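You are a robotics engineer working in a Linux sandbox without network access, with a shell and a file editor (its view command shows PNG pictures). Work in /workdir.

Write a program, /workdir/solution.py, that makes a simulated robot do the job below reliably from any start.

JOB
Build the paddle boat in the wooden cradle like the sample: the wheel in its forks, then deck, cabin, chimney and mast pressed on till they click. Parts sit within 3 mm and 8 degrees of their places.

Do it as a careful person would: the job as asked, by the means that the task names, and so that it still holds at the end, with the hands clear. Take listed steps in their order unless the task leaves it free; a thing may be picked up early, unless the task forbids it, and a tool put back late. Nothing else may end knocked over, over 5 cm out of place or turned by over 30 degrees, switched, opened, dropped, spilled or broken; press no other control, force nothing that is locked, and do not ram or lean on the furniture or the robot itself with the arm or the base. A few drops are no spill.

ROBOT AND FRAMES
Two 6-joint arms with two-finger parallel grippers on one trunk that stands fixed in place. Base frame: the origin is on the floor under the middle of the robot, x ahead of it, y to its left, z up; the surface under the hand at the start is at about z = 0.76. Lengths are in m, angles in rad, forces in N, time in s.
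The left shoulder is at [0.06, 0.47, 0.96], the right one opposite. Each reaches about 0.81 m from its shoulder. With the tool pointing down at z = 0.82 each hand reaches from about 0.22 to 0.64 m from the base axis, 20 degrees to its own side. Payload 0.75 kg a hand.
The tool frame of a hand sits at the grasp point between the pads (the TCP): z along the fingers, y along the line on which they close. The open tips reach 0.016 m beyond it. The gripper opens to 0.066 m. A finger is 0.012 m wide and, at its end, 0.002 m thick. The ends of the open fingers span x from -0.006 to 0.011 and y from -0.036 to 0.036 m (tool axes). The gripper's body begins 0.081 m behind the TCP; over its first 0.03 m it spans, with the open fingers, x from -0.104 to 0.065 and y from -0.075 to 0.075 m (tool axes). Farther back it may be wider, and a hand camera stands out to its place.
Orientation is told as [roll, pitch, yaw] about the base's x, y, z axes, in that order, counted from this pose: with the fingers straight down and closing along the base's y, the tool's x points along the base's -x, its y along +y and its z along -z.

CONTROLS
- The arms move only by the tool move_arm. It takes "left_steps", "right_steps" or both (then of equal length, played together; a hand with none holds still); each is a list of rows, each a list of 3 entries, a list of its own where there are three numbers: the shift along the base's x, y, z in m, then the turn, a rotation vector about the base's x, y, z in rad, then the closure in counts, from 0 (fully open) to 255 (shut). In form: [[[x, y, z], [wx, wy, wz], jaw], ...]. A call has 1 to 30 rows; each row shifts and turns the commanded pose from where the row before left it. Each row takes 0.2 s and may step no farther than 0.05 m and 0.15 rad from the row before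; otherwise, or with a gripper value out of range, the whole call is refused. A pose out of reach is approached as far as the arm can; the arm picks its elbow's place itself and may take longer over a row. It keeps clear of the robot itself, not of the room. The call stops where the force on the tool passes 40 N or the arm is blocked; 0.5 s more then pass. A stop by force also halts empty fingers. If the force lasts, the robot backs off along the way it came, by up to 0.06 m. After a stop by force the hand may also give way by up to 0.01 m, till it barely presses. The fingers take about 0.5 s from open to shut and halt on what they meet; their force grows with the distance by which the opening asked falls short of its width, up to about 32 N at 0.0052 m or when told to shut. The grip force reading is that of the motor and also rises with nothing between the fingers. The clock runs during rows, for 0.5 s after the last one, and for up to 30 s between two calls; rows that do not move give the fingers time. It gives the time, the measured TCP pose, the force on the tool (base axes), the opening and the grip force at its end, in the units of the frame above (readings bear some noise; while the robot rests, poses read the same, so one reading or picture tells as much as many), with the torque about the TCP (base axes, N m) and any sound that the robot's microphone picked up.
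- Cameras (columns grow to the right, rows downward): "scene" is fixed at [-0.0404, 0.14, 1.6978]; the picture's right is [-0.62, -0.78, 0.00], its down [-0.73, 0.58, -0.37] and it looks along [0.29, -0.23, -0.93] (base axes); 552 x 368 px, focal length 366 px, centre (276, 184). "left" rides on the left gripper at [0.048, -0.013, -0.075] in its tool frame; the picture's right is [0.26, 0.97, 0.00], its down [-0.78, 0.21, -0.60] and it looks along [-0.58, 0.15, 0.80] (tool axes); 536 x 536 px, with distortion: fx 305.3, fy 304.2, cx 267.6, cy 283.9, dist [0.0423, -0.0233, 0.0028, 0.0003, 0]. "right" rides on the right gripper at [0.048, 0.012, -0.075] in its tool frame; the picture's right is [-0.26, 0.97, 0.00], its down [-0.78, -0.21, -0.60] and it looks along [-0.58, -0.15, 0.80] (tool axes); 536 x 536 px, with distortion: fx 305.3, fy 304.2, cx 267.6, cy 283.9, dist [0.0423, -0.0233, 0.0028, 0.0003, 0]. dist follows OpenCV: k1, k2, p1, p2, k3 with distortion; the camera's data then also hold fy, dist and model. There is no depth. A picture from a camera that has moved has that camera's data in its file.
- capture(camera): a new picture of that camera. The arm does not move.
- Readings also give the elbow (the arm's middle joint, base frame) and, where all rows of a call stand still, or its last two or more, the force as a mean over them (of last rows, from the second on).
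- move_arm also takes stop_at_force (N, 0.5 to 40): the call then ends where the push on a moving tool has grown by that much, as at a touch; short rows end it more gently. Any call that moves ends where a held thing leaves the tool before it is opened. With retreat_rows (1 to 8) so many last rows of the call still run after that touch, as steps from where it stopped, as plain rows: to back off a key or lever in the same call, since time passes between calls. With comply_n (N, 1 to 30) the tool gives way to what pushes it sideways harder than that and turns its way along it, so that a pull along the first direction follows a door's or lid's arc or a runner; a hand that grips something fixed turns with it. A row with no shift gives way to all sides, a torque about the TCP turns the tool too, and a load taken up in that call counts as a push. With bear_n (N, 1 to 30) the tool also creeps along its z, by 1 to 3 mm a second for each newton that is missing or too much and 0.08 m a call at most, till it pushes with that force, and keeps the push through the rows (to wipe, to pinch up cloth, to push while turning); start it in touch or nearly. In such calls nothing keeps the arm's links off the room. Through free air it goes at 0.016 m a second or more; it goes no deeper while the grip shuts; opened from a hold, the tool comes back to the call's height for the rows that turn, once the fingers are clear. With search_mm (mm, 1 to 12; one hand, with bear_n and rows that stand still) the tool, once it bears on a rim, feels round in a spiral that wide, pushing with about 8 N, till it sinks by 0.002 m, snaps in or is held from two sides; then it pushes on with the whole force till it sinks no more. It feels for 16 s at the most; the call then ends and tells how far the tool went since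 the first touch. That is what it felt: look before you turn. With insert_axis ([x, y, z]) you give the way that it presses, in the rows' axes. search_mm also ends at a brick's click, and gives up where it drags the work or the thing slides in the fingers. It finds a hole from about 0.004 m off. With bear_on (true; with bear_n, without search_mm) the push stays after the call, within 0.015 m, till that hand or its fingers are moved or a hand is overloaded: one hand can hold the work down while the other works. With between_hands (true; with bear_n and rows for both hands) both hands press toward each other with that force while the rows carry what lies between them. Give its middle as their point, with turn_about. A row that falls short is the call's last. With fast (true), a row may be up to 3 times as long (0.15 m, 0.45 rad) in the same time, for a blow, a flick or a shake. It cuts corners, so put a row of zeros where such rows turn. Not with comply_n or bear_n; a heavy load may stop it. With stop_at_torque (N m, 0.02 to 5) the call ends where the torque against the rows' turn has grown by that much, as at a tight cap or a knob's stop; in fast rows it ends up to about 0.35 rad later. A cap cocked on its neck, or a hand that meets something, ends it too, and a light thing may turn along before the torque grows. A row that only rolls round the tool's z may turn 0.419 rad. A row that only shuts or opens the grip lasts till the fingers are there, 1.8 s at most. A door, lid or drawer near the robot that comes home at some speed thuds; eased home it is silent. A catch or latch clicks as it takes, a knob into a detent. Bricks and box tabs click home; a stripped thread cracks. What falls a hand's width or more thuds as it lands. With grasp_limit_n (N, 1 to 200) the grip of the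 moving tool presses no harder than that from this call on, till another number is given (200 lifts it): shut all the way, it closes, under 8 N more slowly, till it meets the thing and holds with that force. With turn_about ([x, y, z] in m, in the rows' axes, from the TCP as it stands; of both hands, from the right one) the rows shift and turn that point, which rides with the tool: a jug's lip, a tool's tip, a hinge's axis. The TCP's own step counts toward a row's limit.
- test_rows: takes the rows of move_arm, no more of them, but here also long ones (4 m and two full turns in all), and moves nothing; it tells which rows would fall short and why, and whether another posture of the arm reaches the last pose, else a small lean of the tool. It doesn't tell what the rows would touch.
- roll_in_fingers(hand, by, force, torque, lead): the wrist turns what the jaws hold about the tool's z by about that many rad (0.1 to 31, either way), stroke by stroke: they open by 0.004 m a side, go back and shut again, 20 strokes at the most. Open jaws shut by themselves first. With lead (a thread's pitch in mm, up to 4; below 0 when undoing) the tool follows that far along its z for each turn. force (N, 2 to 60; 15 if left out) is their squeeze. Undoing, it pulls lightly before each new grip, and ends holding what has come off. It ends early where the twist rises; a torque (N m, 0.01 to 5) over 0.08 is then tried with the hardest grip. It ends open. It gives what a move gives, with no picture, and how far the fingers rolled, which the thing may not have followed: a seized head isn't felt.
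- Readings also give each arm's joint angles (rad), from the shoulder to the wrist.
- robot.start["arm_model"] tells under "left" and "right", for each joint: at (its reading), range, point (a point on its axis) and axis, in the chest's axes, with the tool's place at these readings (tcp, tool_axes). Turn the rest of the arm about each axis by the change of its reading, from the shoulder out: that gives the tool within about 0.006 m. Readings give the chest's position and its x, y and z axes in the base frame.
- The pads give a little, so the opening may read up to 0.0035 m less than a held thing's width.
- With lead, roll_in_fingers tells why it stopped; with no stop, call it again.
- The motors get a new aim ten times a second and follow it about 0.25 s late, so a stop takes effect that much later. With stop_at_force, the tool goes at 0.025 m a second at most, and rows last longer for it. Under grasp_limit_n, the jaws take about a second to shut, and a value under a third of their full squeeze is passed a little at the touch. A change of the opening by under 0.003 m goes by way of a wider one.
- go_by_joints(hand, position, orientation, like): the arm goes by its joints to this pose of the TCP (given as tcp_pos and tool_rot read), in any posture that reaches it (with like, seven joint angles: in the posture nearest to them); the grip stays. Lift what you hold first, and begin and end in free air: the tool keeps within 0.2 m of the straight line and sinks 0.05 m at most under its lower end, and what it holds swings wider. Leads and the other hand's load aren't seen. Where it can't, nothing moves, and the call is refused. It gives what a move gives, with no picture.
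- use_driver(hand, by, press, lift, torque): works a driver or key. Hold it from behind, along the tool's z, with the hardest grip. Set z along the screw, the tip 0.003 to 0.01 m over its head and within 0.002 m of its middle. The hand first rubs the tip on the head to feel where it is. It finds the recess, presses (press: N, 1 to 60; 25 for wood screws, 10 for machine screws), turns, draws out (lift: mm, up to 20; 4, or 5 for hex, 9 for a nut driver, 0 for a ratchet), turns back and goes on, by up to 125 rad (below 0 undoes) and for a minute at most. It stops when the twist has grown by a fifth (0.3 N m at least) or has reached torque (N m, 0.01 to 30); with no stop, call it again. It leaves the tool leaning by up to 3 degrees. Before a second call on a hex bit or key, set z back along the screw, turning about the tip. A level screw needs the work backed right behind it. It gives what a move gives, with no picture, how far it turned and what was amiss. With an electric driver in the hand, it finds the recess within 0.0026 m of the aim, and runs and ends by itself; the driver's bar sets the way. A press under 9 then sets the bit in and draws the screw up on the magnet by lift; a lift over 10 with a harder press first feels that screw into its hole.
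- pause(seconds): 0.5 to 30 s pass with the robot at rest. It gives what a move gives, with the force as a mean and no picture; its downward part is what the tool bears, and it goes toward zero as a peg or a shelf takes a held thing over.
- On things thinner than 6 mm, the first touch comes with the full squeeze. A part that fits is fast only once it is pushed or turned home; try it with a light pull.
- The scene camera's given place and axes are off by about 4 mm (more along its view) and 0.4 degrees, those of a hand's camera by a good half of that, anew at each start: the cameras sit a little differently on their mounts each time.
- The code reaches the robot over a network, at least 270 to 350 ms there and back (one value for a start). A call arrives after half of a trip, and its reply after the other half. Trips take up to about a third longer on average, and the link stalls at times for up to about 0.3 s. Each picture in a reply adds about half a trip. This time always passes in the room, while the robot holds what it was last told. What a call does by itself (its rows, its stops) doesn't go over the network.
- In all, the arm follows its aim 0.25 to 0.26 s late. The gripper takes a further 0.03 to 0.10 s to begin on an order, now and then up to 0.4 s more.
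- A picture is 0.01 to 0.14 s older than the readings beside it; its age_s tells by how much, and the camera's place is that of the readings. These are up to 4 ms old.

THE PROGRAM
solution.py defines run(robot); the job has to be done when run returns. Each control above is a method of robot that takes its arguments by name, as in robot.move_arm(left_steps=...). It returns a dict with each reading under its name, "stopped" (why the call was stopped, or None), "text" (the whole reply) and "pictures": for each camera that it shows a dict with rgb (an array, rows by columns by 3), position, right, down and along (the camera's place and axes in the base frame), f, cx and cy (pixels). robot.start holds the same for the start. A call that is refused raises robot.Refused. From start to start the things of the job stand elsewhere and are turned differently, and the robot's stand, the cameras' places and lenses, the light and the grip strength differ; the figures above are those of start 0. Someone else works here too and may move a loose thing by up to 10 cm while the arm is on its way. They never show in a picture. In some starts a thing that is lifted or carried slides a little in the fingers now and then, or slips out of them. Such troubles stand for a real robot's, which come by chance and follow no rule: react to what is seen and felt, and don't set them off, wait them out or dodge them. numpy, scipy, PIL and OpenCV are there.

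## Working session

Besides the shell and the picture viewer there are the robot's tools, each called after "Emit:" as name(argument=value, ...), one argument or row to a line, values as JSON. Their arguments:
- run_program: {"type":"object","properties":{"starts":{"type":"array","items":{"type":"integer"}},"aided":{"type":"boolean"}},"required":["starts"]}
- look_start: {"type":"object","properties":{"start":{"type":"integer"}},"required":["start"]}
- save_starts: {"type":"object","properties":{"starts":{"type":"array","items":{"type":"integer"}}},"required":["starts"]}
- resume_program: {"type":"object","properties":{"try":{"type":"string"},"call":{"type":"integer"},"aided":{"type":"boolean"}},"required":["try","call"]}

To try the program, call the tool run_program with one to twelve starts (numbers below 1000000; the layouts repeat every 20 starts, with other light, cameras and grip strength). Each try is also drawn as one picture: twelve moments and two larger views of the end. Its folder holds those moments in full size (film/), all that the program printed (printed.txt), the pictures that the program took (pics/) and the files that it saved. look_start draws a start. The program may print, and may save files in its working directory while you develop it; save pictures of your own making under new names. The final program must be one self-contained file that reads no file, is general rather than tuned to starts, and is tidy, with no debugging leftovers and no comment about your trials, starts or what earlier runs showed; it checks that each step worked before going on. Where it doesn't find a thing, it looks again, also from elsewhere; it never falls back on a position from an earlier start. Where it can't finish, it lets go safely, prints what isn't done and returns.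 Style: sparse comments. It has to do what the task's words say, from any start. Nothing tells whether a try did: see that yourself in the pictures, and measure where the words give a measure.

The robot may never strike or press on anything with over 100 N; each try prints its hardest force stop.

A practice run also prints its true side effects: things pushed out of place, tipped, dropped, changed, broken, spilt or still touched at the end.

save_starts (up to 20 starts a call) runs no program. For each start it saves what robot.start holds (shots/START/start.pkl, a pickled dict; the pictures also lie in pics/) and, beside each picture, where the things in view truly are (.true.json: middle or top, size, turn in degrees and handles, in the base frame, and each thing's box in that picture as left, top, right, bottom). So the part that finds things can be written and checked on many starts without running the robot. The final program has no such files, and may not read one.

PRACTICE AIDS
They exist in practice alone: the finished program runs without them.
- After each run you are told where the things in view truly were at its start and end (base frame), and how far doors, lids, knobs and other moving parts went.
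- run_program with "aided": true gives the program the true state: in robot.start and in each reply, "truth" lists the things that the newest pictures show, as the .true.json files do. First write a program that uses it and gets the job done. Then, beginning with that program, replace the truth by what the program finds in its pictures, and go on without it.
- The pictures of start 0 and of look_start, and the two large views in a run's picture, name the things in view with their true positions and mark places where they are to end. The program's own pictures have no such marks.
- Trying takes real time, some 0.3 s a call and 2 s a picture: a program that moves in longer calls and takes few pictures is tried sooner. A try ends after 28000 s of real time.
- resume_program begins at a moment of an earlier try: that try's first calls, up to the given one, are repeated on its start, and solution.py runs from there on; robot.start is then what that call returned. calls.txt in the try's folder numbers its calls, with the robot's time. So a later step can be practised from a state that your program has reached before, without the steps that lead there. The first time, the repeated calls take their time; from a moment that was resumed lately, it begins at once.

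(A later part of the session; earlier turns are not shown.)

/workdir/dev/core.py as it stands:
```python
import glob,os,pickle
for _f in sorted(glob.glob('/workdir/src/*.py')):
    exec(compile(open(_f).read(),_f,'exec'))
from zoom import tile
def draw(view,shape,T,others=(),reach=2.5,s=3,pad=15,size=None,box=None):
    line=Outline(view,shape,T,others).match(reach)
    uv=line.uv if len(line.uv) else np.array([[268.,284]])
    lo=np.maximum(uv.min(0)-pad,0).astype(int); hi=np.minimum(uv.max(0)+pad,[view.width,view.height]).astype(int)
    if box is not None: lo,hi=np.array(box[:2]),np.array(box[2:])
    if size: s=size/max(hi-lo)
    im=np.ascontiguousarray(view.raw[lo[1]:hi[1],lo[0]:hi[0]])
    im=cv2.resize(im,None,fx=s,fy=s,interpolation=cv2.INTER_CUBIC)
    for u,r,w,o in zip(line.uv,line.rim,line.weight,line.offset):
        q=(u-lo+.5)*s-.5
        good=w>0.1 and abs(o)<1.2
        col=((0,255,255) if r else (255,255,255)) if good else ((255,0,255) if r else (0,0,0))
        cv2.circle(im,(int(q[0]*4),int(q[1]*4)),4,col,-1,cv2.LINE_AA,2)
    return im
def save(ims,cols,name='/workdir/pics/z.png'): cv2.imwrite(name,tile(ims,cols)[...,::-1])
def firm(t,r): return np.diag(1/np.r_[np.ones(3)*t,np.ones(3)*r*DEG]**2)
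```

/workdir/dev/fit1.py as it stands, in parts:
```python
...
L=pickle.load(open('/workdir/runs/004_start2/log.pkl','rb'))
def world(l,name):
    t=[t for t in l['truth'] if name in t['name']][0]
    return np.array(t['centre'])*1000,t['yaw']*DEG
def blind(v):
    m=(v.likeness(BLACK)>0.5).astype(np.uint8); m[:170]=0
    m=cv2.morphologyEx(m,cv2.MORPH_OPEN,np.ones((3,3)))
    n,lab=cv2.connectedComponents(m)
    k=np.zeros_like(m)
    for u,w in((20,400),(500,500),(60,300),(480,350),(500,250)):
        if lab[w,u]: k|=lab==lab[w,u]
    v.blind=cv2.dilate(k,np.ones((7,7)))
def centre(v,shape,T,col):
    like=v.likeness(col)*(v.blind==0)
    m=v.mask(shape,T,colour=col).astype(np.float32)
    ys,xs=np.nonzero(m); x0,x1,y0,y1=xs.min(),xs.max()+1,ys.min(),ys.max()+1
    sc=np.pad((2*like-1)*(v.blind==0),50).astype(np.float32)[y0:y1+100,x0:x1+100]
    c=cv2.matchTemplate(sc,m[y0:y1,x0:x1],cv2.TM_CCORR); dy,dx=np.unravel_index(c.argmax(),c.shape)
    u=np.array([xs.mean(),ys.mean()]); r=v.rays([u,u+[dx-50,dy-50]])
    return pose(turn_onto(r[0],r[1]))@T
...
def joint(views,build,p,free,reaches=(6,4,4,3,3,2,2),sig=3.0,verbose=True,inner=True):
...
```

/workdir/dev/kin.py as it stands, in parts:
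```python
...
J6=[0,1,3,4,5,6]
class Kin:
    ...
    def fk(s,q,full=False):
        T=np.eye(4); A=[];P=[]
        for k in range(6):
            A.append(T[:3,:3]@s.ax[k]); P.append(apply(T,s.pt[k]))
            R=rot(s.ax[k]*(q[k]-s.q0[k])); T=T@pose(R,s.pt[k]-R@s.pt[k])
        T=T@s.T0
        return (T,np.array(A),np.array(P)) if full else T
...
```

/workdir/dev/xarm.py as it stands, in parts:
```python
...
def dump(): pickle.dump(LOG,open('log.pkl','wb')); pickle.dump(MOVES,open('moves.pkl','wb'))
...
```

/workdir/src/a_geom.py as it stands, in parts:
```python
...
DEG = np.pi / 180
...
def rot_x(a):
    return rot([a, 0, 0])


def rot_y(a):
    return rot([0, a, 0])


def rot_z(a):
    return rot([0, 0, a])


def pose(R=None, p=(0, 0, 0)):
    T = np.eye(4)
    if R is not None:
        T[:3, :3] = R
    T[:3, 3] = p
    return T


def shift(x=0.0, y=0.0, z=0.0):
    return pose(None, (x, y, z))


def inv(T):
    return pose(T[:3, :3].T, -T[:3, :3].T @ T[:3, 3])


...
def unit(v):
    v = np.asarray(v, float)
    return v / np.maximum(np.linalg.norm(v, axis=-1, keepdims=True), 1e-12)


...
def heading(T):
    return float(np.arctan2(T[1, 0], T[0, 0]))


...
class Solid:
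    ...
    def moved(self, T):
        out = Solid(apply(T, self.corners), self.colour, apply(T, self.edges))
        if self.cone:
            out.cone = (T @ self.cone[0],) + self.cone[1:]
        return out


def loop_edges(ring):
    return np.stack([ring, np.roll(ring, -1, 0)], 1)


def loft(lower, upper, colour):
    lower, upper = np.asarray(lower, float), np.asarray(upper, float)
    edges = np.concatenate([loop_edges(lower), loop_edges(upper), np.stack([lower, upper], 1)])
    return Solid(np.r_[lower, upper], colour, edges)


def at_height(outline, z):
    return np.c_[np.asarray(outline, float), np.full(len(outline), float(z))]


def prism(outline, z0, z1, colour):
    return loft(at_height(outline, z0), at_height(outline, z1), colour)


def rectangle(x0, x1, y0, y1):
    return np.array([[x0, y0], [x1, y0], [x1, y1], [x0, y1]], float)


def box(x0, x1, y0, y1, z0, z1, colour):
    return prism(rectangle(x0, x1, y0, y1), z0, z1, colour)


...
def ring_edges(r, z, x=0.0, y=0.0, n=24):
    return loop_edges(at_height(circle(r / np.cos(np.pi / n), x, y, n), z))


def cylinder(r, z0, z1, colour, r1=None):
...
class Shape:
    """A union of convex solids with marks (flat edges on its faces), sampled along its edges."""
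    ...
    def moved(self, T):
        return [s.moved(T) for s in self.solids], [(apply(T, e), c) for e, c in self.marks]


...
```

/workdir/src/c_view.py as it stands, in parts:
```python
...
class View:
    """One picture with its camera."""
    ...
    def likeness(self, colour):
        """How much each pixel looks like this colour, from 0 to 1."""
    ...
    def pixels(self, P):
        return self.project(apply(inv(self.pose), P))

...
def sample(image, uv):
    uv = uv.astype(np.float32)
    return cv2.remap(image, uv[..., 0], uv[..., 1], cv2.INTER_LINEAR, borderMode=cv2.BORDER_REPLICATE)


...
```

View /workdir/pics/z.png

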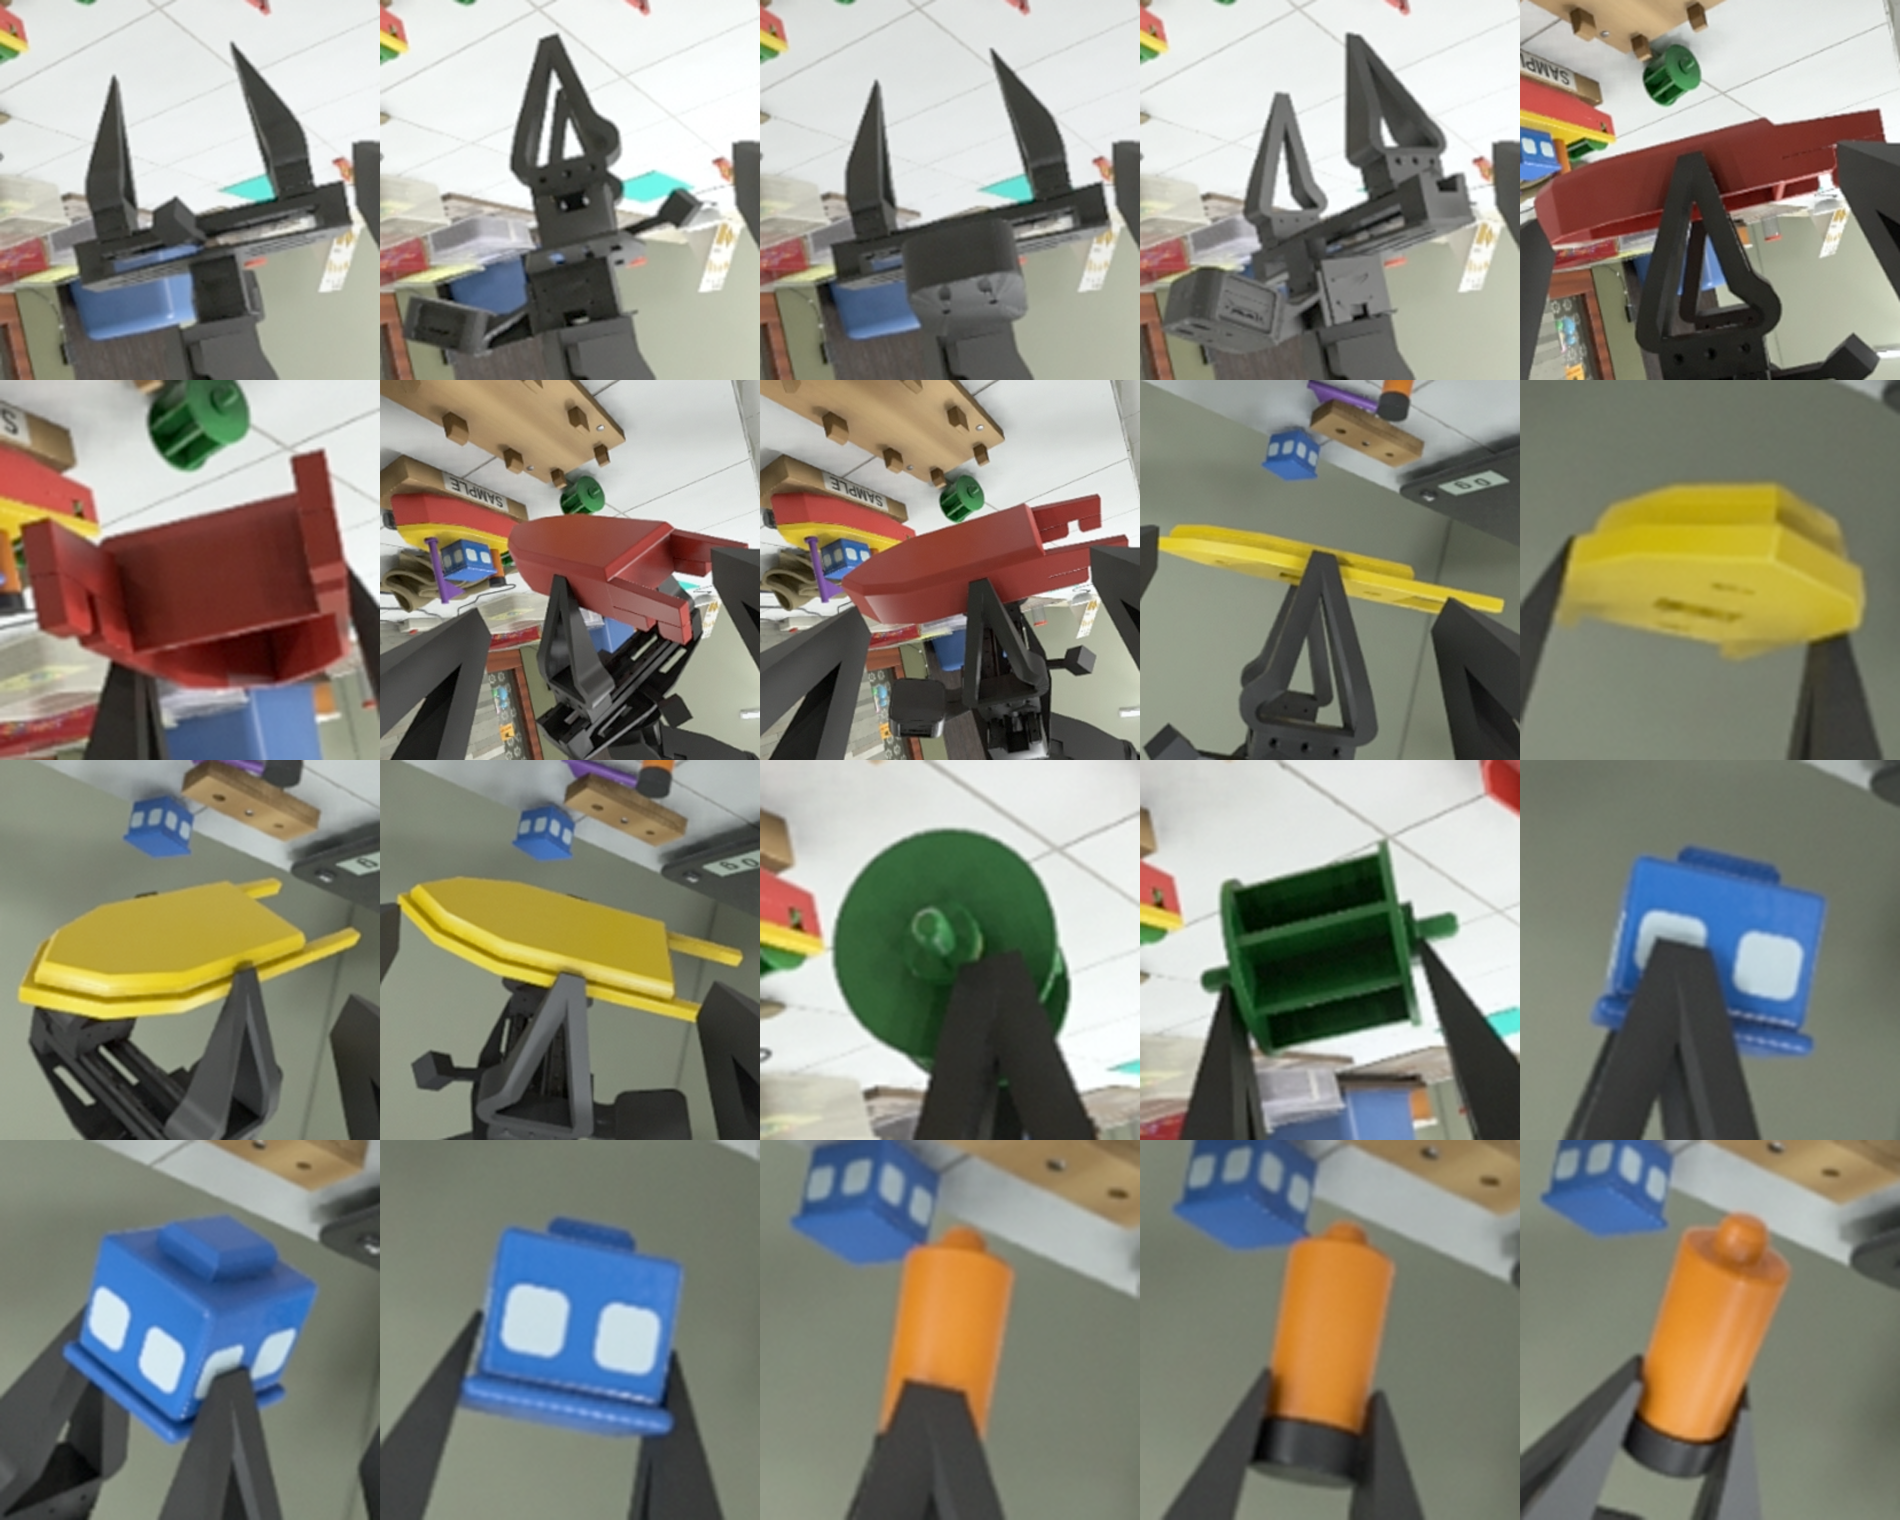

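```bash
cd /workdir/dev; cat > models.py <<'E'
import sys; sys.path.insert(0,'/workdir/dev')
from core import *
def inset(poly,d):
    poly=np.asarray(poly,float); e=unit(np.roll(poly,-1,0)-poly); n=np.c_[-e[:,1],e[:,0]]
    m=np.roll(n,1,0); return poly+d*(n+m)/(1+(n*m).sum(1))[:,None]
def outline(p): return np.array([[p['xt'],-p['w']],[p['x1'],-p['w']],[p['x2'],-p['w2']],[p['xb'],0],[p['x2'],p['w2']],[p['x1'],p['w']],[p['xt'],p['w']]])
HULL=dict(xt=-40.5,x1=34.6,x2=61,w2=17.8,xb=79.5,w=27,h=28,wall=2.66,floor=6,fz=8.5,fw=5.75,xs=-63.6,sw=3.4,sz=18.7,xe=-79.5,ch=1.5,hc=5,bi=3)
def hull(p,like=None):
    o=outline(p); i=inset(o,p['wall'])
    S=[loft(at_height(inset(o,p['bi']),0),at_height(o,p['hc']),RED),prism(inset(o,1),p['hc']-1,p['floor'],RED)]
    for k in range(7):
        j=(k+1)%7; S.append(prism([o[k],o[j],i[j],i[k]],p['hc'],p['h'],RED))
    for sg in(1,-1):
        y0,y1=sg*p['w'],sg*(p['w']-p['fw'])
        S.append(box(p['xe'],p['xt'],y0,y1,p['fz'],p['sz'],RED))
        for xa,xb,d in((p['xe'],p['xs']-p['sw'],-1),(p['xt'],p['xs']+p['sw'],1)):
            pr=[(xa,p['sz']),(xb,p['sz']),(xb,p['h']-p['ch']),(xb+d*p['ch'],p['h']),(xa,p['h'])]
            S.append(loft([(x,y0,z) for x,z in pr],[(x,y1,z) for x,z in pr],RED))
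    return Shape(S,step=2.5,like=like)
DECK=dict(xt=-40.5,x1=34.6,x2=61,w2=17.8,xb=79.5,w=27,t=5,fw=5.7,xe=-79.5,xc=-26.5,rc=4.6,xm=48.4,rm=3.65,xq=9.85,qx=10.8,qy=8.8,lip=3.0,lz=8,lz1=6,lip1=4.5,rt=5)
def deck(p,like=None):
    o=outline(p); S=[prism(o,-p['t'],0,YELLOW),prism(inset(o,p['lip']),-p['t']-p['lz1'],-p['t'],YELLOW),
      loft(at_height(inset(o,p['lip1']),-p['t']-p['lz']),at_height(inset(o,p['lip']),-p['t']-p['lz1']),YELLOW)]
    for sg in(1,-1): S.append(box(p['xe'],p['xt'],sg*p['w'],sg*(p['w']-p['fw']),-p['rt'],0,YELLOW))
    M=[(ring_edges(p['rc'],0,p['xc']),YELLOW),(ring_edges(p['rm'],0,p['xm']),YELLOW),(loop_edges(at_height(rectangle(p['xq']-p['qx'],p['xq']+p['qx'],-p['qy'],p['qy']),0)),YELLOW)]
    return Shape(S,M,step=2.5,like=like)
WHEEL=dict(r=18.7,z0=15.5,z1=17.5,ra=2.5,za=28,rh=5,zh=20)
def wheel(p,like=None):
    S=[]
    for sg in(1,-1):
        S+=[cylinder(p['r'],sg*p['z0'],sg*p['z1'],GREEN),cylinder(p['rh'],sg*p['z1'],sg*p['zh'],GREEN),cylinder(p['ra'],sg*p['zh'],sg*p['za'],GREEN)]
    core=cylinder(p['r']*0.88,-p['z0'],p['z0'],GREEN); core.edges=core.edges[:0]; core.cone=None
    return Shape(S+[core],step=1.5,like=like)
CABIN=dict(x=18,y=16,h=27,rx=20,ry=18,rh=30,px=10,py=8,pz=5.5,pc=1.5,pz1=3.5)
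def cabin(p,like=None):
    r=rectangle(-p['px'],p['px'],-p['py'],p['py'])
    return Shape([box(-p['x'],p['x'],-p['y'],p['y'],0,p['h'],BLUE),box(-p['rx'],p['rx'],-p['ry'],p['ry'],p['h'],p['rh'],BLUE),prism(r,-p['pz1'],0,BLUE),
       loft(at_height(inset(r,p['pc']),-p['pz']),at_height(r,-p['pz1']),BLUE)],step=1.5,like=like)
CHIM=dict(r=8.5,h=30,rc=9.5,hc=38,rp=4,pz=5.5,rp1=2.6,pz1=3.5)
def chimney(p,like=None):
    return Shape([cylinder(p['r'],0,p['h'],ORANGE),cylinder(p['rc'],p['h'],p['hc'],BLACK),cylinder(p['rp'],-p['pz1'],0,ORANGE),cylinder(p['rp1'],-p['pz'],-p['pz1'],ORANGE,p['rp'])],step=1.2,like=like)
MAST=dict(r=3,h=60.5,rc=5.5,hc=2.5,rp=2.8,pz=5.5,f0=41,f1=58,fx=26.5,fz=49.5,ft=0.8)
def mast(p,like=None):
    tri=[(0,p['f0']),(-p['fx'],p['fz']),(0,p['f1'])]
    return Shape([cylinder(p['r'],p['hc'],p['h'],PURPLE),cylinder(p['rc'],0,p['hc'],PURPLE),cylinder(p['rp'],-p['pz'],0,PURPLE),
      loft([(x,-p['ft'],z) for x,z in tri],[(x,p['ft'],z) for x,z in tri],PURPLE)],step=1.2,like=like)
E
cat > fit3.py <<'E'
from kin import *
import fit1
L2=pickle.load(open('/workdir/runs/005_start2/log.pkl','rb'))
st=pickle.load(open('/workdir/shots/2/start.pkl','rb'))
K={s:Kin(st,s) for s in('left','right')}; DQ=dict(left=np.array([1.7,-0.1,0.2,-3.5,-1.3,-2.5])*DEG,right=np.array([1.3,-.2,.3,-2,-1.1,-.6])*DEG)
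DOWN=np.diag([-1.,1,-1])
def truetool(l,side): return K[side].fk(np.array(l['r'][side+'_joint angles'])[J6]+DQ[side])
def mkview(l):
    v=View(l['pic']); blind(v); s=l['cam']; q=np.array(l['r'][s+'_joint angles'])[J6]
    v.pose=truetool(l,s)@inv(K[s].fk(q))@v.given; return v
def held(idx,holder,G,shape,col):
    out=[]
    for i in idx:
        v=mkview(L2[i]); 
        if L2[i]['cam']!=holder and col!=ORANGE:
            v.blind|=cv2.dilate((v.likeness(BLACK)>.5).astype(np.uint8)&(v.hsv[...,2]<0.27),np.ones((3,3)))
        T=centre(v,shape,inv(v.pose)@truetool(L2[i],holder)@G,col)
        out.append([v,Fit(v,shape,T,firm(6,3),(12,8,6,4)).T,i])
    return out
def table(idx,name,shape,z,col,R=None):
    out=[]
    for i in idx:
        v=mkview(L[i]); p,a=world(L[i],name)
        W=pose(rot_z(a),[p[0],p[1],z]) if R is None else R(p,a)
        T=centre(v,shape,inv(v.pose)@W,col)
        out.append([v,Fit(v,shape,T,firm(3,1.5),(8,6,4)).T,i])
    return out
if __name__=='__main__':
  ims=[]; out={}
  def go(V,b,P,fixed,show):
    p=joint(V,b,P,[k for k in P if k not in fixed],(4,4,3,3,2,2,2),sig=1.0); s=b(p); out[b.__name__]=p
    ims.extend(draw(V[k][0],s,V[k][1],size=380) for k in show)
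  s=hull(HULL); go(held(range(32,40),'left',pose(DOWN,[0,0,27]),s,RED)+table(range(16),'hull',s,760,RED),hull,HULL,('xb','xe','h'),(2,6,14))
  s=deck(DECK); go(held(range(48,56),'right',pose(DOWN@rot_z(np.pi),[0,0,7]),s,YELLOW)+table(range(35,43),'deck',s,773,YELLOW),deck,DECK,('xb','xe'),(2,6,13))
  s=wheel(WHEEL); go(held(range(41,47),'left',pose(rot_x(np.pi/2),[0,0,24]),s,GREEN)+table([16,18,19,20,21,22,23,24,26,27,28,30],'wheel',s,779,GREEN,lambda p,a:pose(rot_z(a)@rot_x(np.pi/2),p)),wheel,WHEEL,('za',),(0,4,17))
  s=cabin(CABIN); go(held(range(57,64),'right',pose(DOWN,[0,0,32]),s,BLUE)+table(range(43,50),'cabin',s,765.5,BLUE),cabin,CABIN,('rx',),(0,5,8))
  s=chimney(CHIM); go(held(range(65,69),'right',pose(DOWN,[0,0,37]),s,ORANGE)+table(range(50,57),'chimney',s,765.5,ORANGE),chimney,CHIM,('hc',),(0,2,3,6))
  s=mast(MAST)
  R=lambda p,a: pose(rot_z(a)@rot_x(92*DEG)@rot_y(0),p)@shift(10.5,0,-27.5)
  def R(p,a):
      ax=np.array([-0.94,-0.34,-0.04]); fl=np.array([0.34,-0.94,0]); x=-fl; z=unit(ax); y=unit(np.cross(z,x)); x=np.cross(y,z)
      return pose(np.c_[x,y,z],p)@shift(10.5,0,-27.5)
  go(table([38,39,50,54,55,56,57,58,59,60,61,63],'mast',s,765,PURPLE,R),mast,MAST,('h','pz','ft'),(3,4,5,6))
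  save(ims,5); pickle.dump(out,open('parts.pkl','wb'))
E
python3 fit3.py | grep -v '^ '
```

```text
xt=-40.41(0.05) x1=34.67(0.15) x2=61.09(0.17) w2=17.73(0.09) w=26.94(0.03) wall=2.68(0.02) floor=6.00(1.00) fz=8.05(0.07) fw=5.74(0.03) xs=-63.65(0.04) sw=3.38(0.03) sz=18.63(0.09) ch=1.64(0.05) hc=5.23(0.07) bi=3.13(0.07)
rms 0.32 swell [ 0.1  0.   0.  -0.2 -0.1 -0.1 -0.3 -0.2 -0.1  0.1  0.   0.1  0.1 -0.2 -0.1 -0.1  0.  -0.1 -0.1 -0.1 -0.  -0.1 -0.  -0.1]
xt=-40.36(0.09) x1=34.78(0.16) x2=60.74(0.18) w2=17.90(0.09) w=26.87(0.04) t=5.33(0.07) fw=5.62(0.05) xc=-25.54(0.10) rc=4.60(0.04) xm=48.73(0.10) rm=3.61(0.03) xq=10.60(0.10) qx=10.76(0.05) qy=8.66(0.04) lip=5.09(0.05) lz=7.35(0.07) lz1=7.34(0.06) lip1=5.13(0.07) rt=5.31(0.09)
rms 0.24 swell [ 0.1  0.1  0.2  0.1  0.1  0.1  0.2  0.2 -0.1 -0.1 -0.1  0.   0.  -0.1 -0.1 -0.1]
r=19.19(0.03) z0=15.28(0.03) z1=17.27(0.02) ra=2.39(0.03) rh=6.39(0.05) zh=19.94(0.05)
rms 0.32 swell [ 0.   0.   0.  -0.   0.   0.  -0.1 -0.  -0.  -0.   0.1 -0.  -0.   0.   0.  -0.  -0.   0. ]
x=17.96(0.06) y=15.70(0.05) h=26.82(0.12) ry=17.98(0.05) rh=29.36(0.13) px=10.07(0.13) py=8.54(0.16) pz=5.75(0.10) pc=1.13(0.19) pz1=3.68(0.15)
rms 0.33 swell [ 0.1 -0.   0.   0.  -0.   0.   0.  -0.1  0.   0.   0.   0.  -0.1  0. ]
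r=8.78(0.06) h=30.09(0.14) rc=9.21(0.08) rp=3.25(0.10) pz=5.07(0.17) rp1=2.87(0.20) pz1=4.85(0.12)
rms 0.32 swell [-0.   0.   0.  -0.  -0.1  0.   0.   0.   0.1 -0.   0. ]
r=3.25(0.02) rc=5.69(0.03) hc=2.70(0.05) rp=2.64(0.05) f0=36.63(0.09) f1=58.51(0.07) fx=25.21(0.16) fz=47.24(0.10)
rms 0.3 swell [-0.1  0.   0.2 -0.1  0.1 -0.2  0.2  0.  -0.   0.1 -0.1 -0.1]
```

View /workdir/pics/z.png

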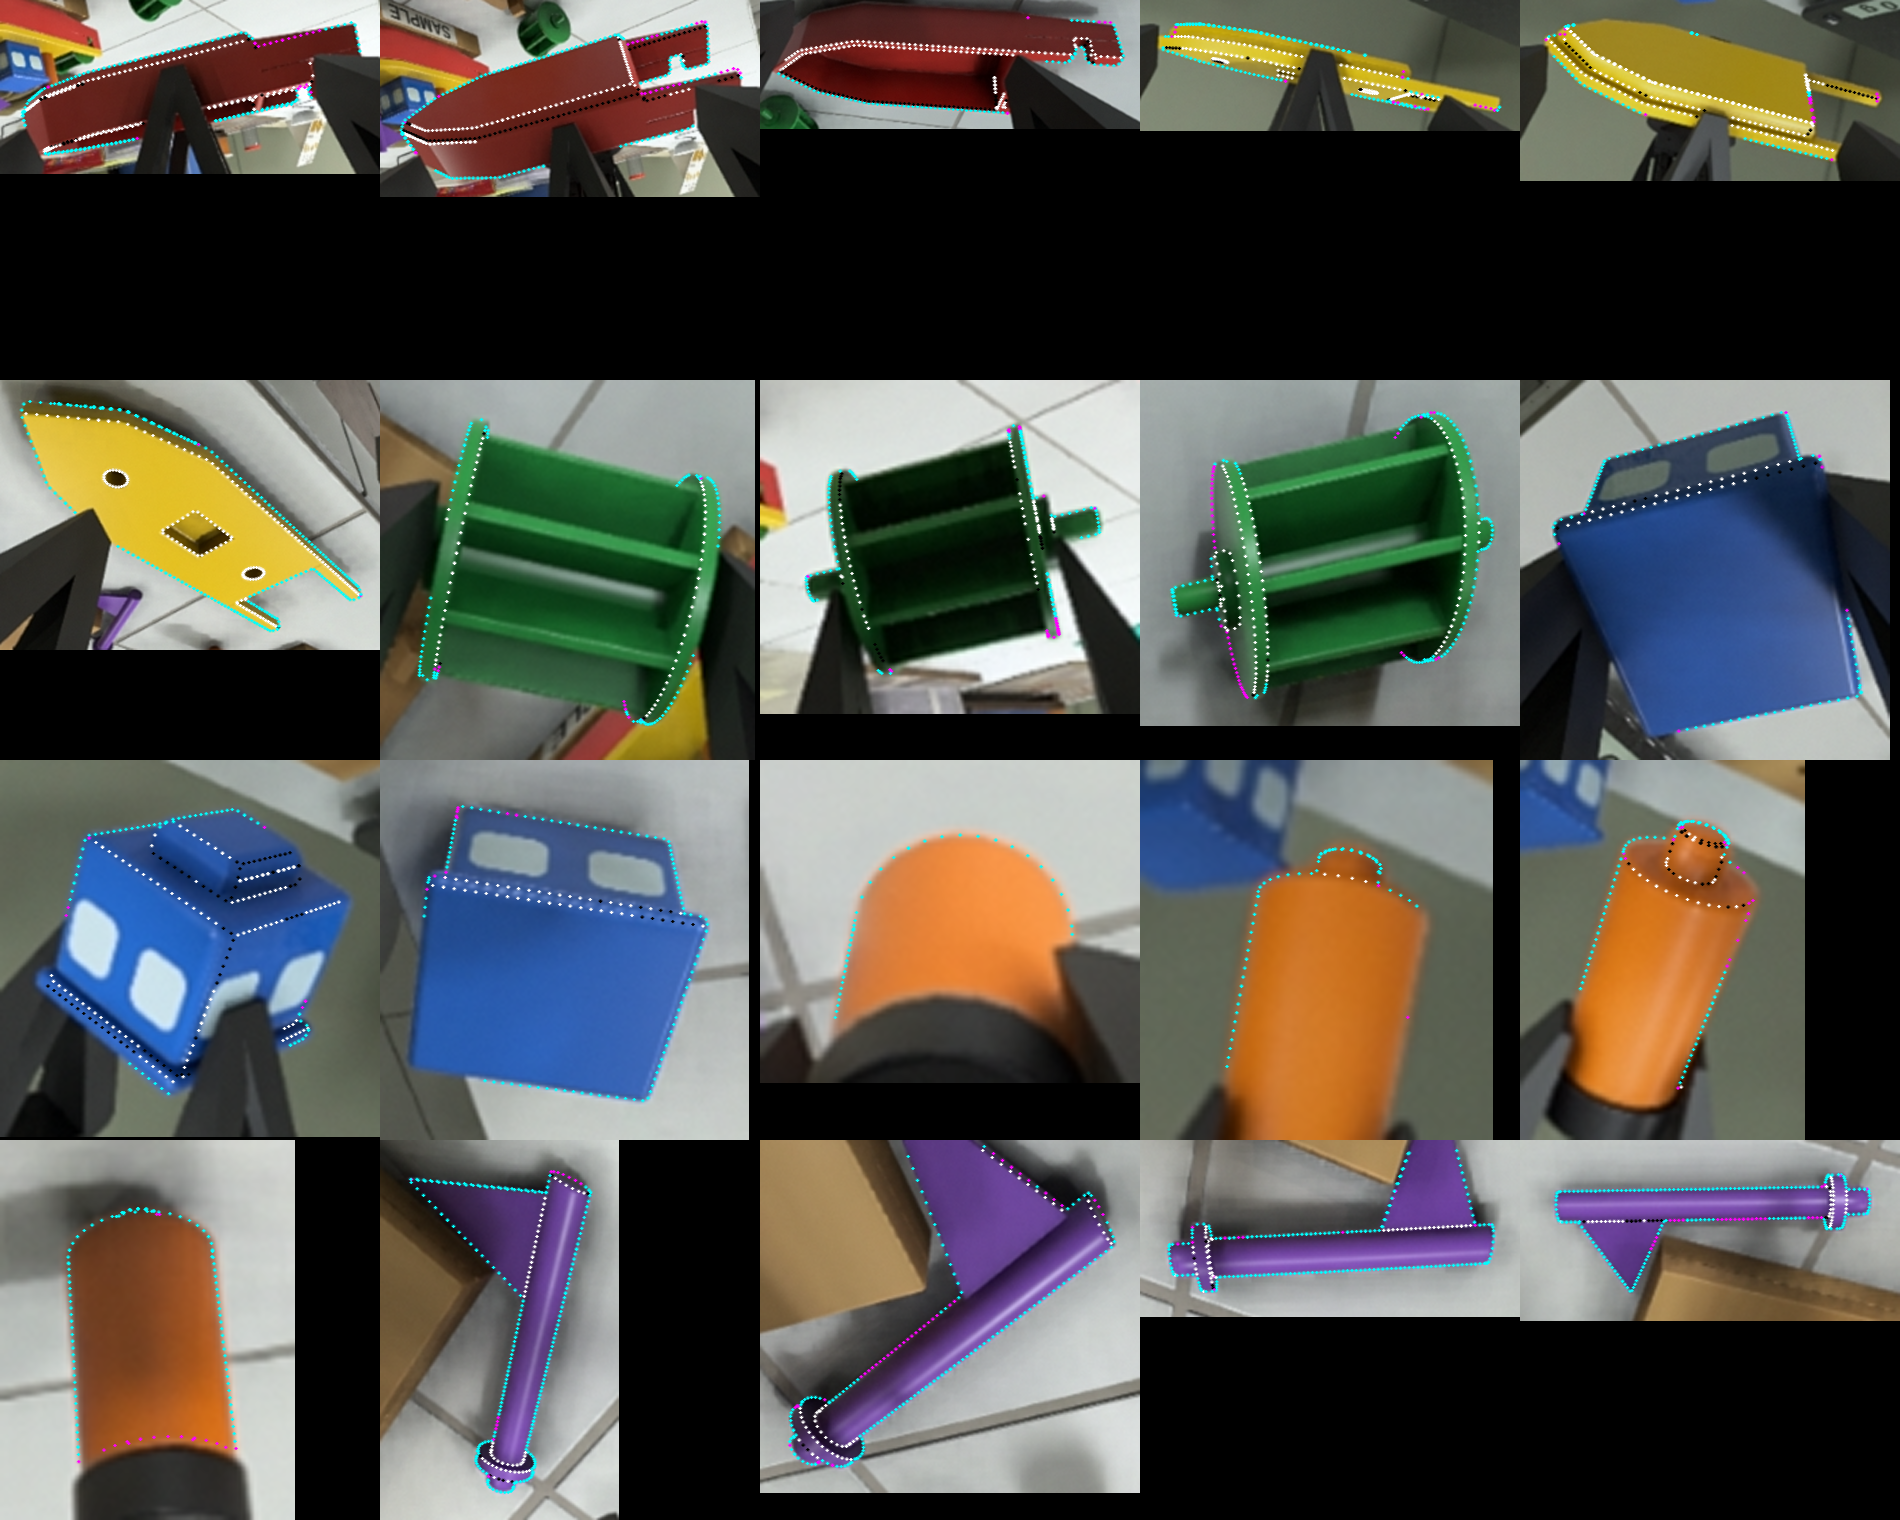

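```bash
cd /workdir/dev; cat > ortho.py <<'E'
from fit3 import *
def ortho(v,x0,x1,y0,y1,z,s=4):
    ys,xs=np.meshgrid(np.arange(y1,y0,-1/s),np.arange(x1,x0,-1/s))
    uv=v.pixels(np.stack([xs,ys,np.full(xs.shape,z)],-1)); im=sample(v.raw,uv); im=(255*(im/255.)**0.8).astype(np.uint8)
    for x in range(int(x0//20*20+20),x1,20): cv2.putText(im,'-'+str(x),(0,int((x1-x)*s)+4),0,.35,(0,255,255))
    for y in range(int(y0//20*20+20),y1,20): cv2.putText(im,'|'+str(y),(int((y1-y)*s)-1,10),0,.35,(0,255,255))
    return im
if __name__=='__main__':
    ims=[ortho(mkview(L2[i]),370,500,10,240,770) for i in (1,7,11)]+[ortho(mkview(L[60]),370,500,-290,-60,775)]
    save(ims,2)
E
python3 ortho.py; cd ..; python3 dev/zoom.py runs/005_start2/log.pkl 400,400,2,2 14,70,130 21,70,130 >/dev/null; cp pics/z.png pics/a.png; cd dev; python3 ortho.py
```

```text
(no output)
```

View /workdir/pics/z.png

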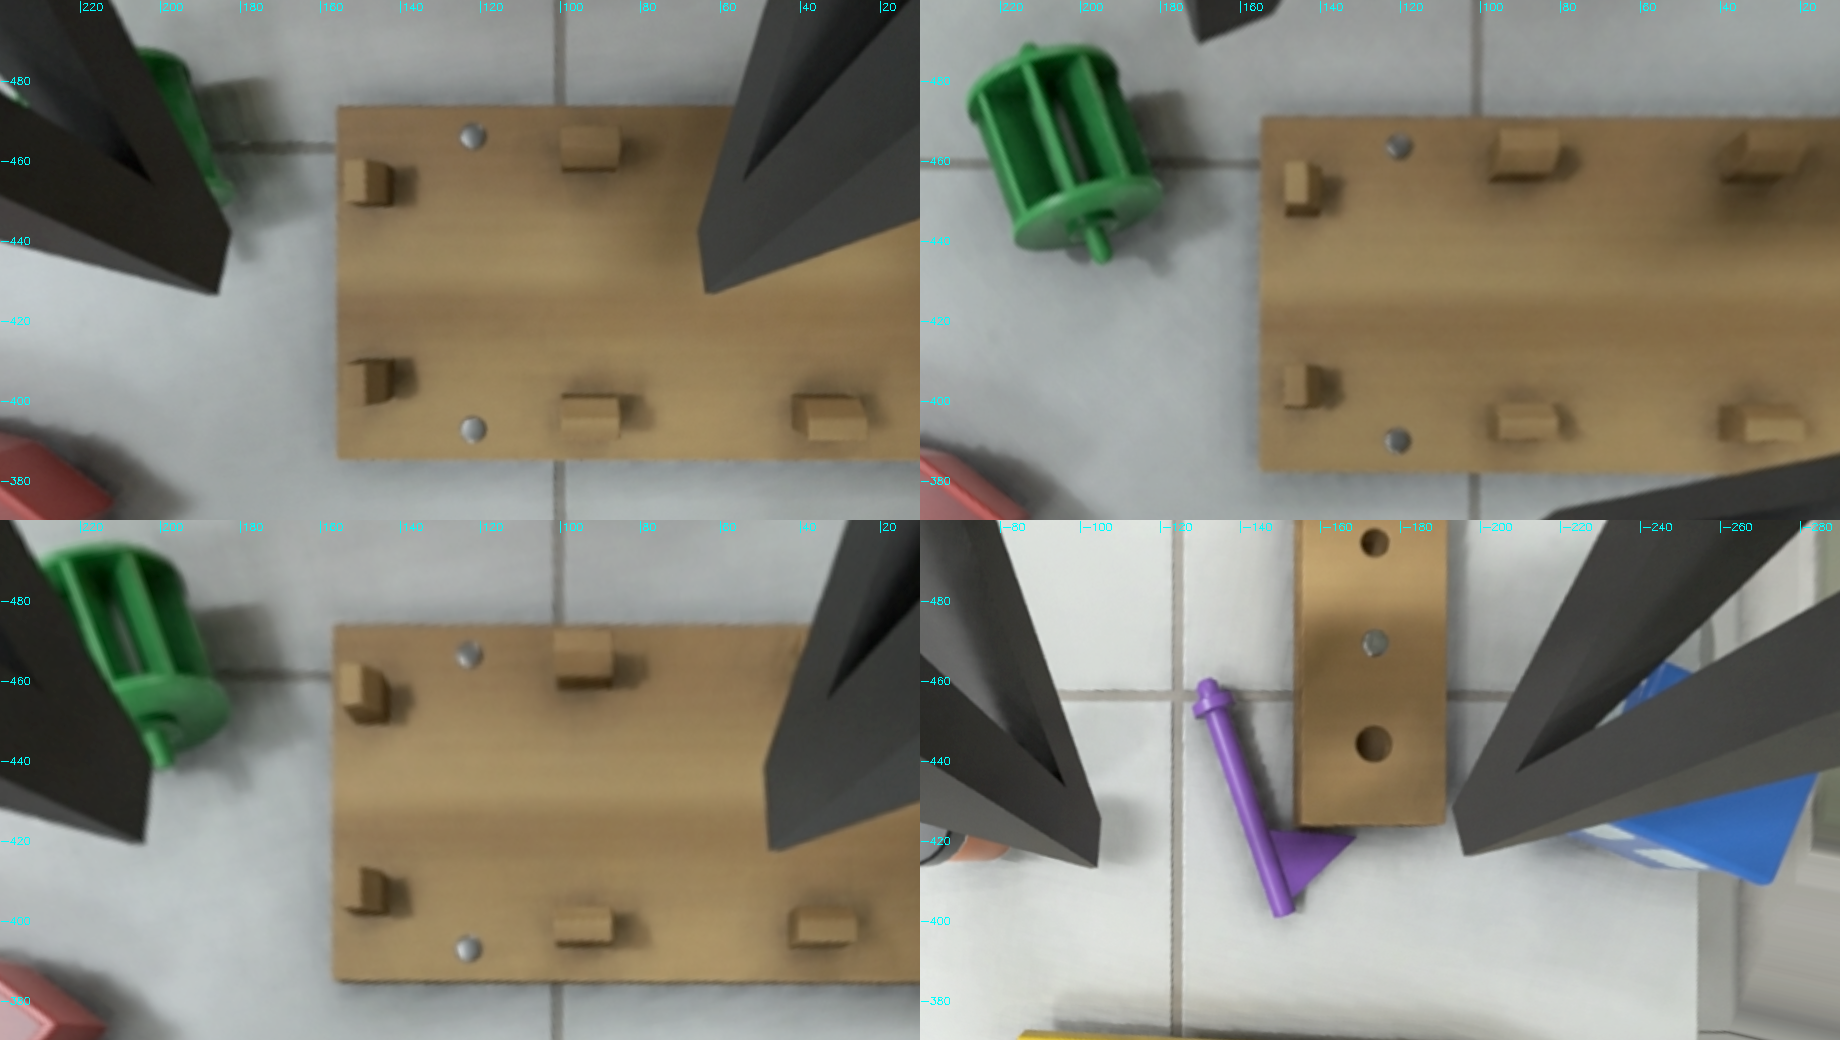

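```bash
cd /workdir/dev; cat >> models.py <<'E'
CRADLE=dict(l=96,w=44,t=10,s1=-33,s2=25,sy=28,sl=7,d=8.5,d1=4.5,h1=7,h=14,ex=-82,ey=25,el=5.3,eh1=12,eh=19,bx=69,by=11,ba=45,bl=6.5,k1=-62,k2=86,ky=36.5,ky2=36.5,kr=3.3)
def post(x,y,a,l,d,d1,h1,h):
    pr=[(0,0),(d,0),(d,h),(d1,h),(0,h1)]
    return loft([(u,-l,z) for u,z in pr],[(u,l,z) for u,z in pr],WOOD).moved(pose(rot_z(a*DEG),(x,y,0)))
def cradle(p,like=None):
    S=[box(-p['l'],p['l'],-p['w'],p['w'],-p['t'],0,WOOD)]; M=[]
    for sg in(1,-1):
        for x in(p['s1'],p['s2']): S.append(post(x,sg*p['sy'],sg*90,p['sl'],p['d'],p['d1'],p['h1'],p['h']))
        S.append(post(p['ex'],sg*p['ey'],180,p['el'],p['d'],p['d1'],p['eh1'],p['eh']))
        S.append(post(p['bx'],sg*p['by'],sg*p['ba'],p['bl'],p['d'],p['d1'],p['h1'],p['h']))
        for x,y in((p['k1'],p['ky']),(p['k2'],p['ky2'])): M.append((ring_edges(p['kr'],0.3,x,sg*y,12),WOOD))
    return Shape(S,M,step=2.5,like=like)
RACK=dict(l=46,w=18,h=15,x1=-25,x2=25,r1=4.5,r2=3.6)
def rack(p,like=None):
    return Shape([box(-p['l'],p['l'],-p['w'],p['w'],-p['h'],0,WOOD)],[(ring_edges(p['r1'],0,p['x1']),WOOD),(ring_edges(p['r2'],0,p['x2']),WOOD)],step=2.5,like=like)
E
cat > fit4.py <<'E'
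from fit3 import *
def fixed(ls,shape,W):
    out=[]
    for l in ls:
        v=mkview(l); T=inv(v.pose)@W
        out.append([v,Fit(v,shape,T,firm(3,1),(12,8,6,4)).T,l['tag']])
    return out
V=fixed([L2[i] for i in list(range(12))+[18]]+[L[i] for i in (32,33,50,51,53,54,55,56,64,65,66,24,25)],cradle(CRADLE),pose(rot_z(-np.pi/2),[430,60,770]))
p=joint(V,cradle,CRADLE,[k for k in CRADLE if k!='w'],(12,10,8,8,6,6,4,4,3,3,2,2),sig=1.5)
s=cradle(p); ims=[draw(V[k][0],s,V[k][1],size=600) for k in(4,9,15,22,23)]
for v,T,t in V: W=v.pose@T; print(t,W[:3,3],np.round(heading(W)/DEG,1),end=' | ')
pickle.dump(p,open('cradle.pkl','wb'))
V=fixed([L[i] for i in (39,43,47,50,57,58,60,63)],rack(RACK),pose(rot_z(0),[470,-173,775]))
p=joint(V,rack,RACK,[k for k in RACK if k!='l'],(10,8,8,6,6,4,4,3,3,2,2),sig=1.5)
for v,T,t in V: W=v.pose@T; print(t,W[:3,3],np.round(heading(W)/DEG,1),end=' | ')
s=rack(p); ims+=[draw(V[k][0],s,V[k][1],size=400) for k in(7,)]
save(ims,3)
E
python3 fit4.py
```

```text
l=95.39(0.06) t=9.39(0.07) s1=-32.90(0.06) s2=23.97(0.06) sy=27.37(0.03) sl=6.68(0.02) d=8.58(0.03) d1=8.57(0.04) h1=9.36(0.07) h=13.86(0.04) ex=-80.86(0.07) ey=23.56(0.03) el=4.76(0.03) eh1=9.63(0.11) eh=13.86(0.07) bx=67.37(0.07) by=9.45(0.04) ba=46.98(0.35) bl=5.66(0.04) k1=-61.01(0.07) k2=83.33(0.08) ky=36.33(0.06) ky2=34.37(0.07) kr=3.13(0.03)
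rms 0.29 swell [-0.1 -0.  -0.1  0.1 -0.2 -0.2 -0.1  0.1  0.1  0.1  0.2  0.1  0.1 -0.1  0.  -0.   0.1  0.1 -0.1 -0.   0.   0.2  0.1  0.1 -0.  -0. ]
cradle_0_0 [428.1  61.4 772.8] -90.3 | cradle_0_25 [429.3  60.2 771.7] -90.0 | cradle_0_-20 [426.6  61.7 773.3] -90.5 | cradle_-45_0 [425.9  60.7 773. ] -90.3 | cradle_-90_0 [423.6  61.3 773.1] -90.3 | cradle_-90_-20 [423.7  62.  773. ] -90.2 | cradle_-135_0 [423.2  63.1 773.4] -90.3 | cradle_-60_15 [425.7  59.7 773.4] -90.3 | cradle_45_0 [428.6  63.6 772.6] -90.3 | cradle_90_0 [427.7  65.2 772.8] -90.3 | cradle_60_-20 [428.2  62.2 775. ] -90.6 | cradle_0_10 [428.6  61.  773.2] -90.2 | cradle_90_-20 [423.6  61.1 771.4] -90.1 | cradle_0_0 [426.6  61.6 773.5] -90.5 | cradle_0_30 [429.1  61.8 772.3] -90.3 | chimney_-60_0 [422.7  65.  773.4] -90.1 | chimney_0_0 [421.8  61.6 770.3] -90.3 | chimney_0_30 [423.7  62.3 772.4] -90.3 | chimney_60_0 [423.1  58.3 772.5] -90.1 | chimney_90_-25 [424.6  56.8 769.7] -90.0 | chimney_120_0 [427.4  59.1 771.4] -90.1 | sample_90_-20 [425.9  60.2 772.6] -90.1 | sample_45_-30 [421.6  60.3 771.7] -89.9 | sample_0_-40 [419.4  64.8 770.9] -89.7 | sample_0_-25 [428.6  60.8 774.4] -90.6 | sample_0_-45 [426.2  60.4 774.3] -90.6 | w=18.28(0.04) h=13.84(0.12) x1=-25.55(0.08) x2=25.63(0.09) r1=4.61(0.04) r2=3.57(0.04)
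rms 0.19 swell [-0.  -0.   0.1 -0.  -0.   0.  -0.  -0.1]
deck_120_30 [ 476.1 -174.9  772.3] 0.1 | cabin_-60_0 [ 471.  -171.4  772.1] -0.1 | cabin_60_0 [ 472.6 -172.1  771.9] -0.0 | chimney_-60_0 [ 469.3 -175.3  772. ] -0.2 | mast_-60_0 [ 470.3 -173.4  772.4] -0.0 | mast_0_0 [ 470.7 -174.6  772.6] -0.1 | mast_0_30 [ 470.  -174.1  772.9] -0.3 | mast_120_0 [ 472.4 -173.   771.8] -0.1 | 
```

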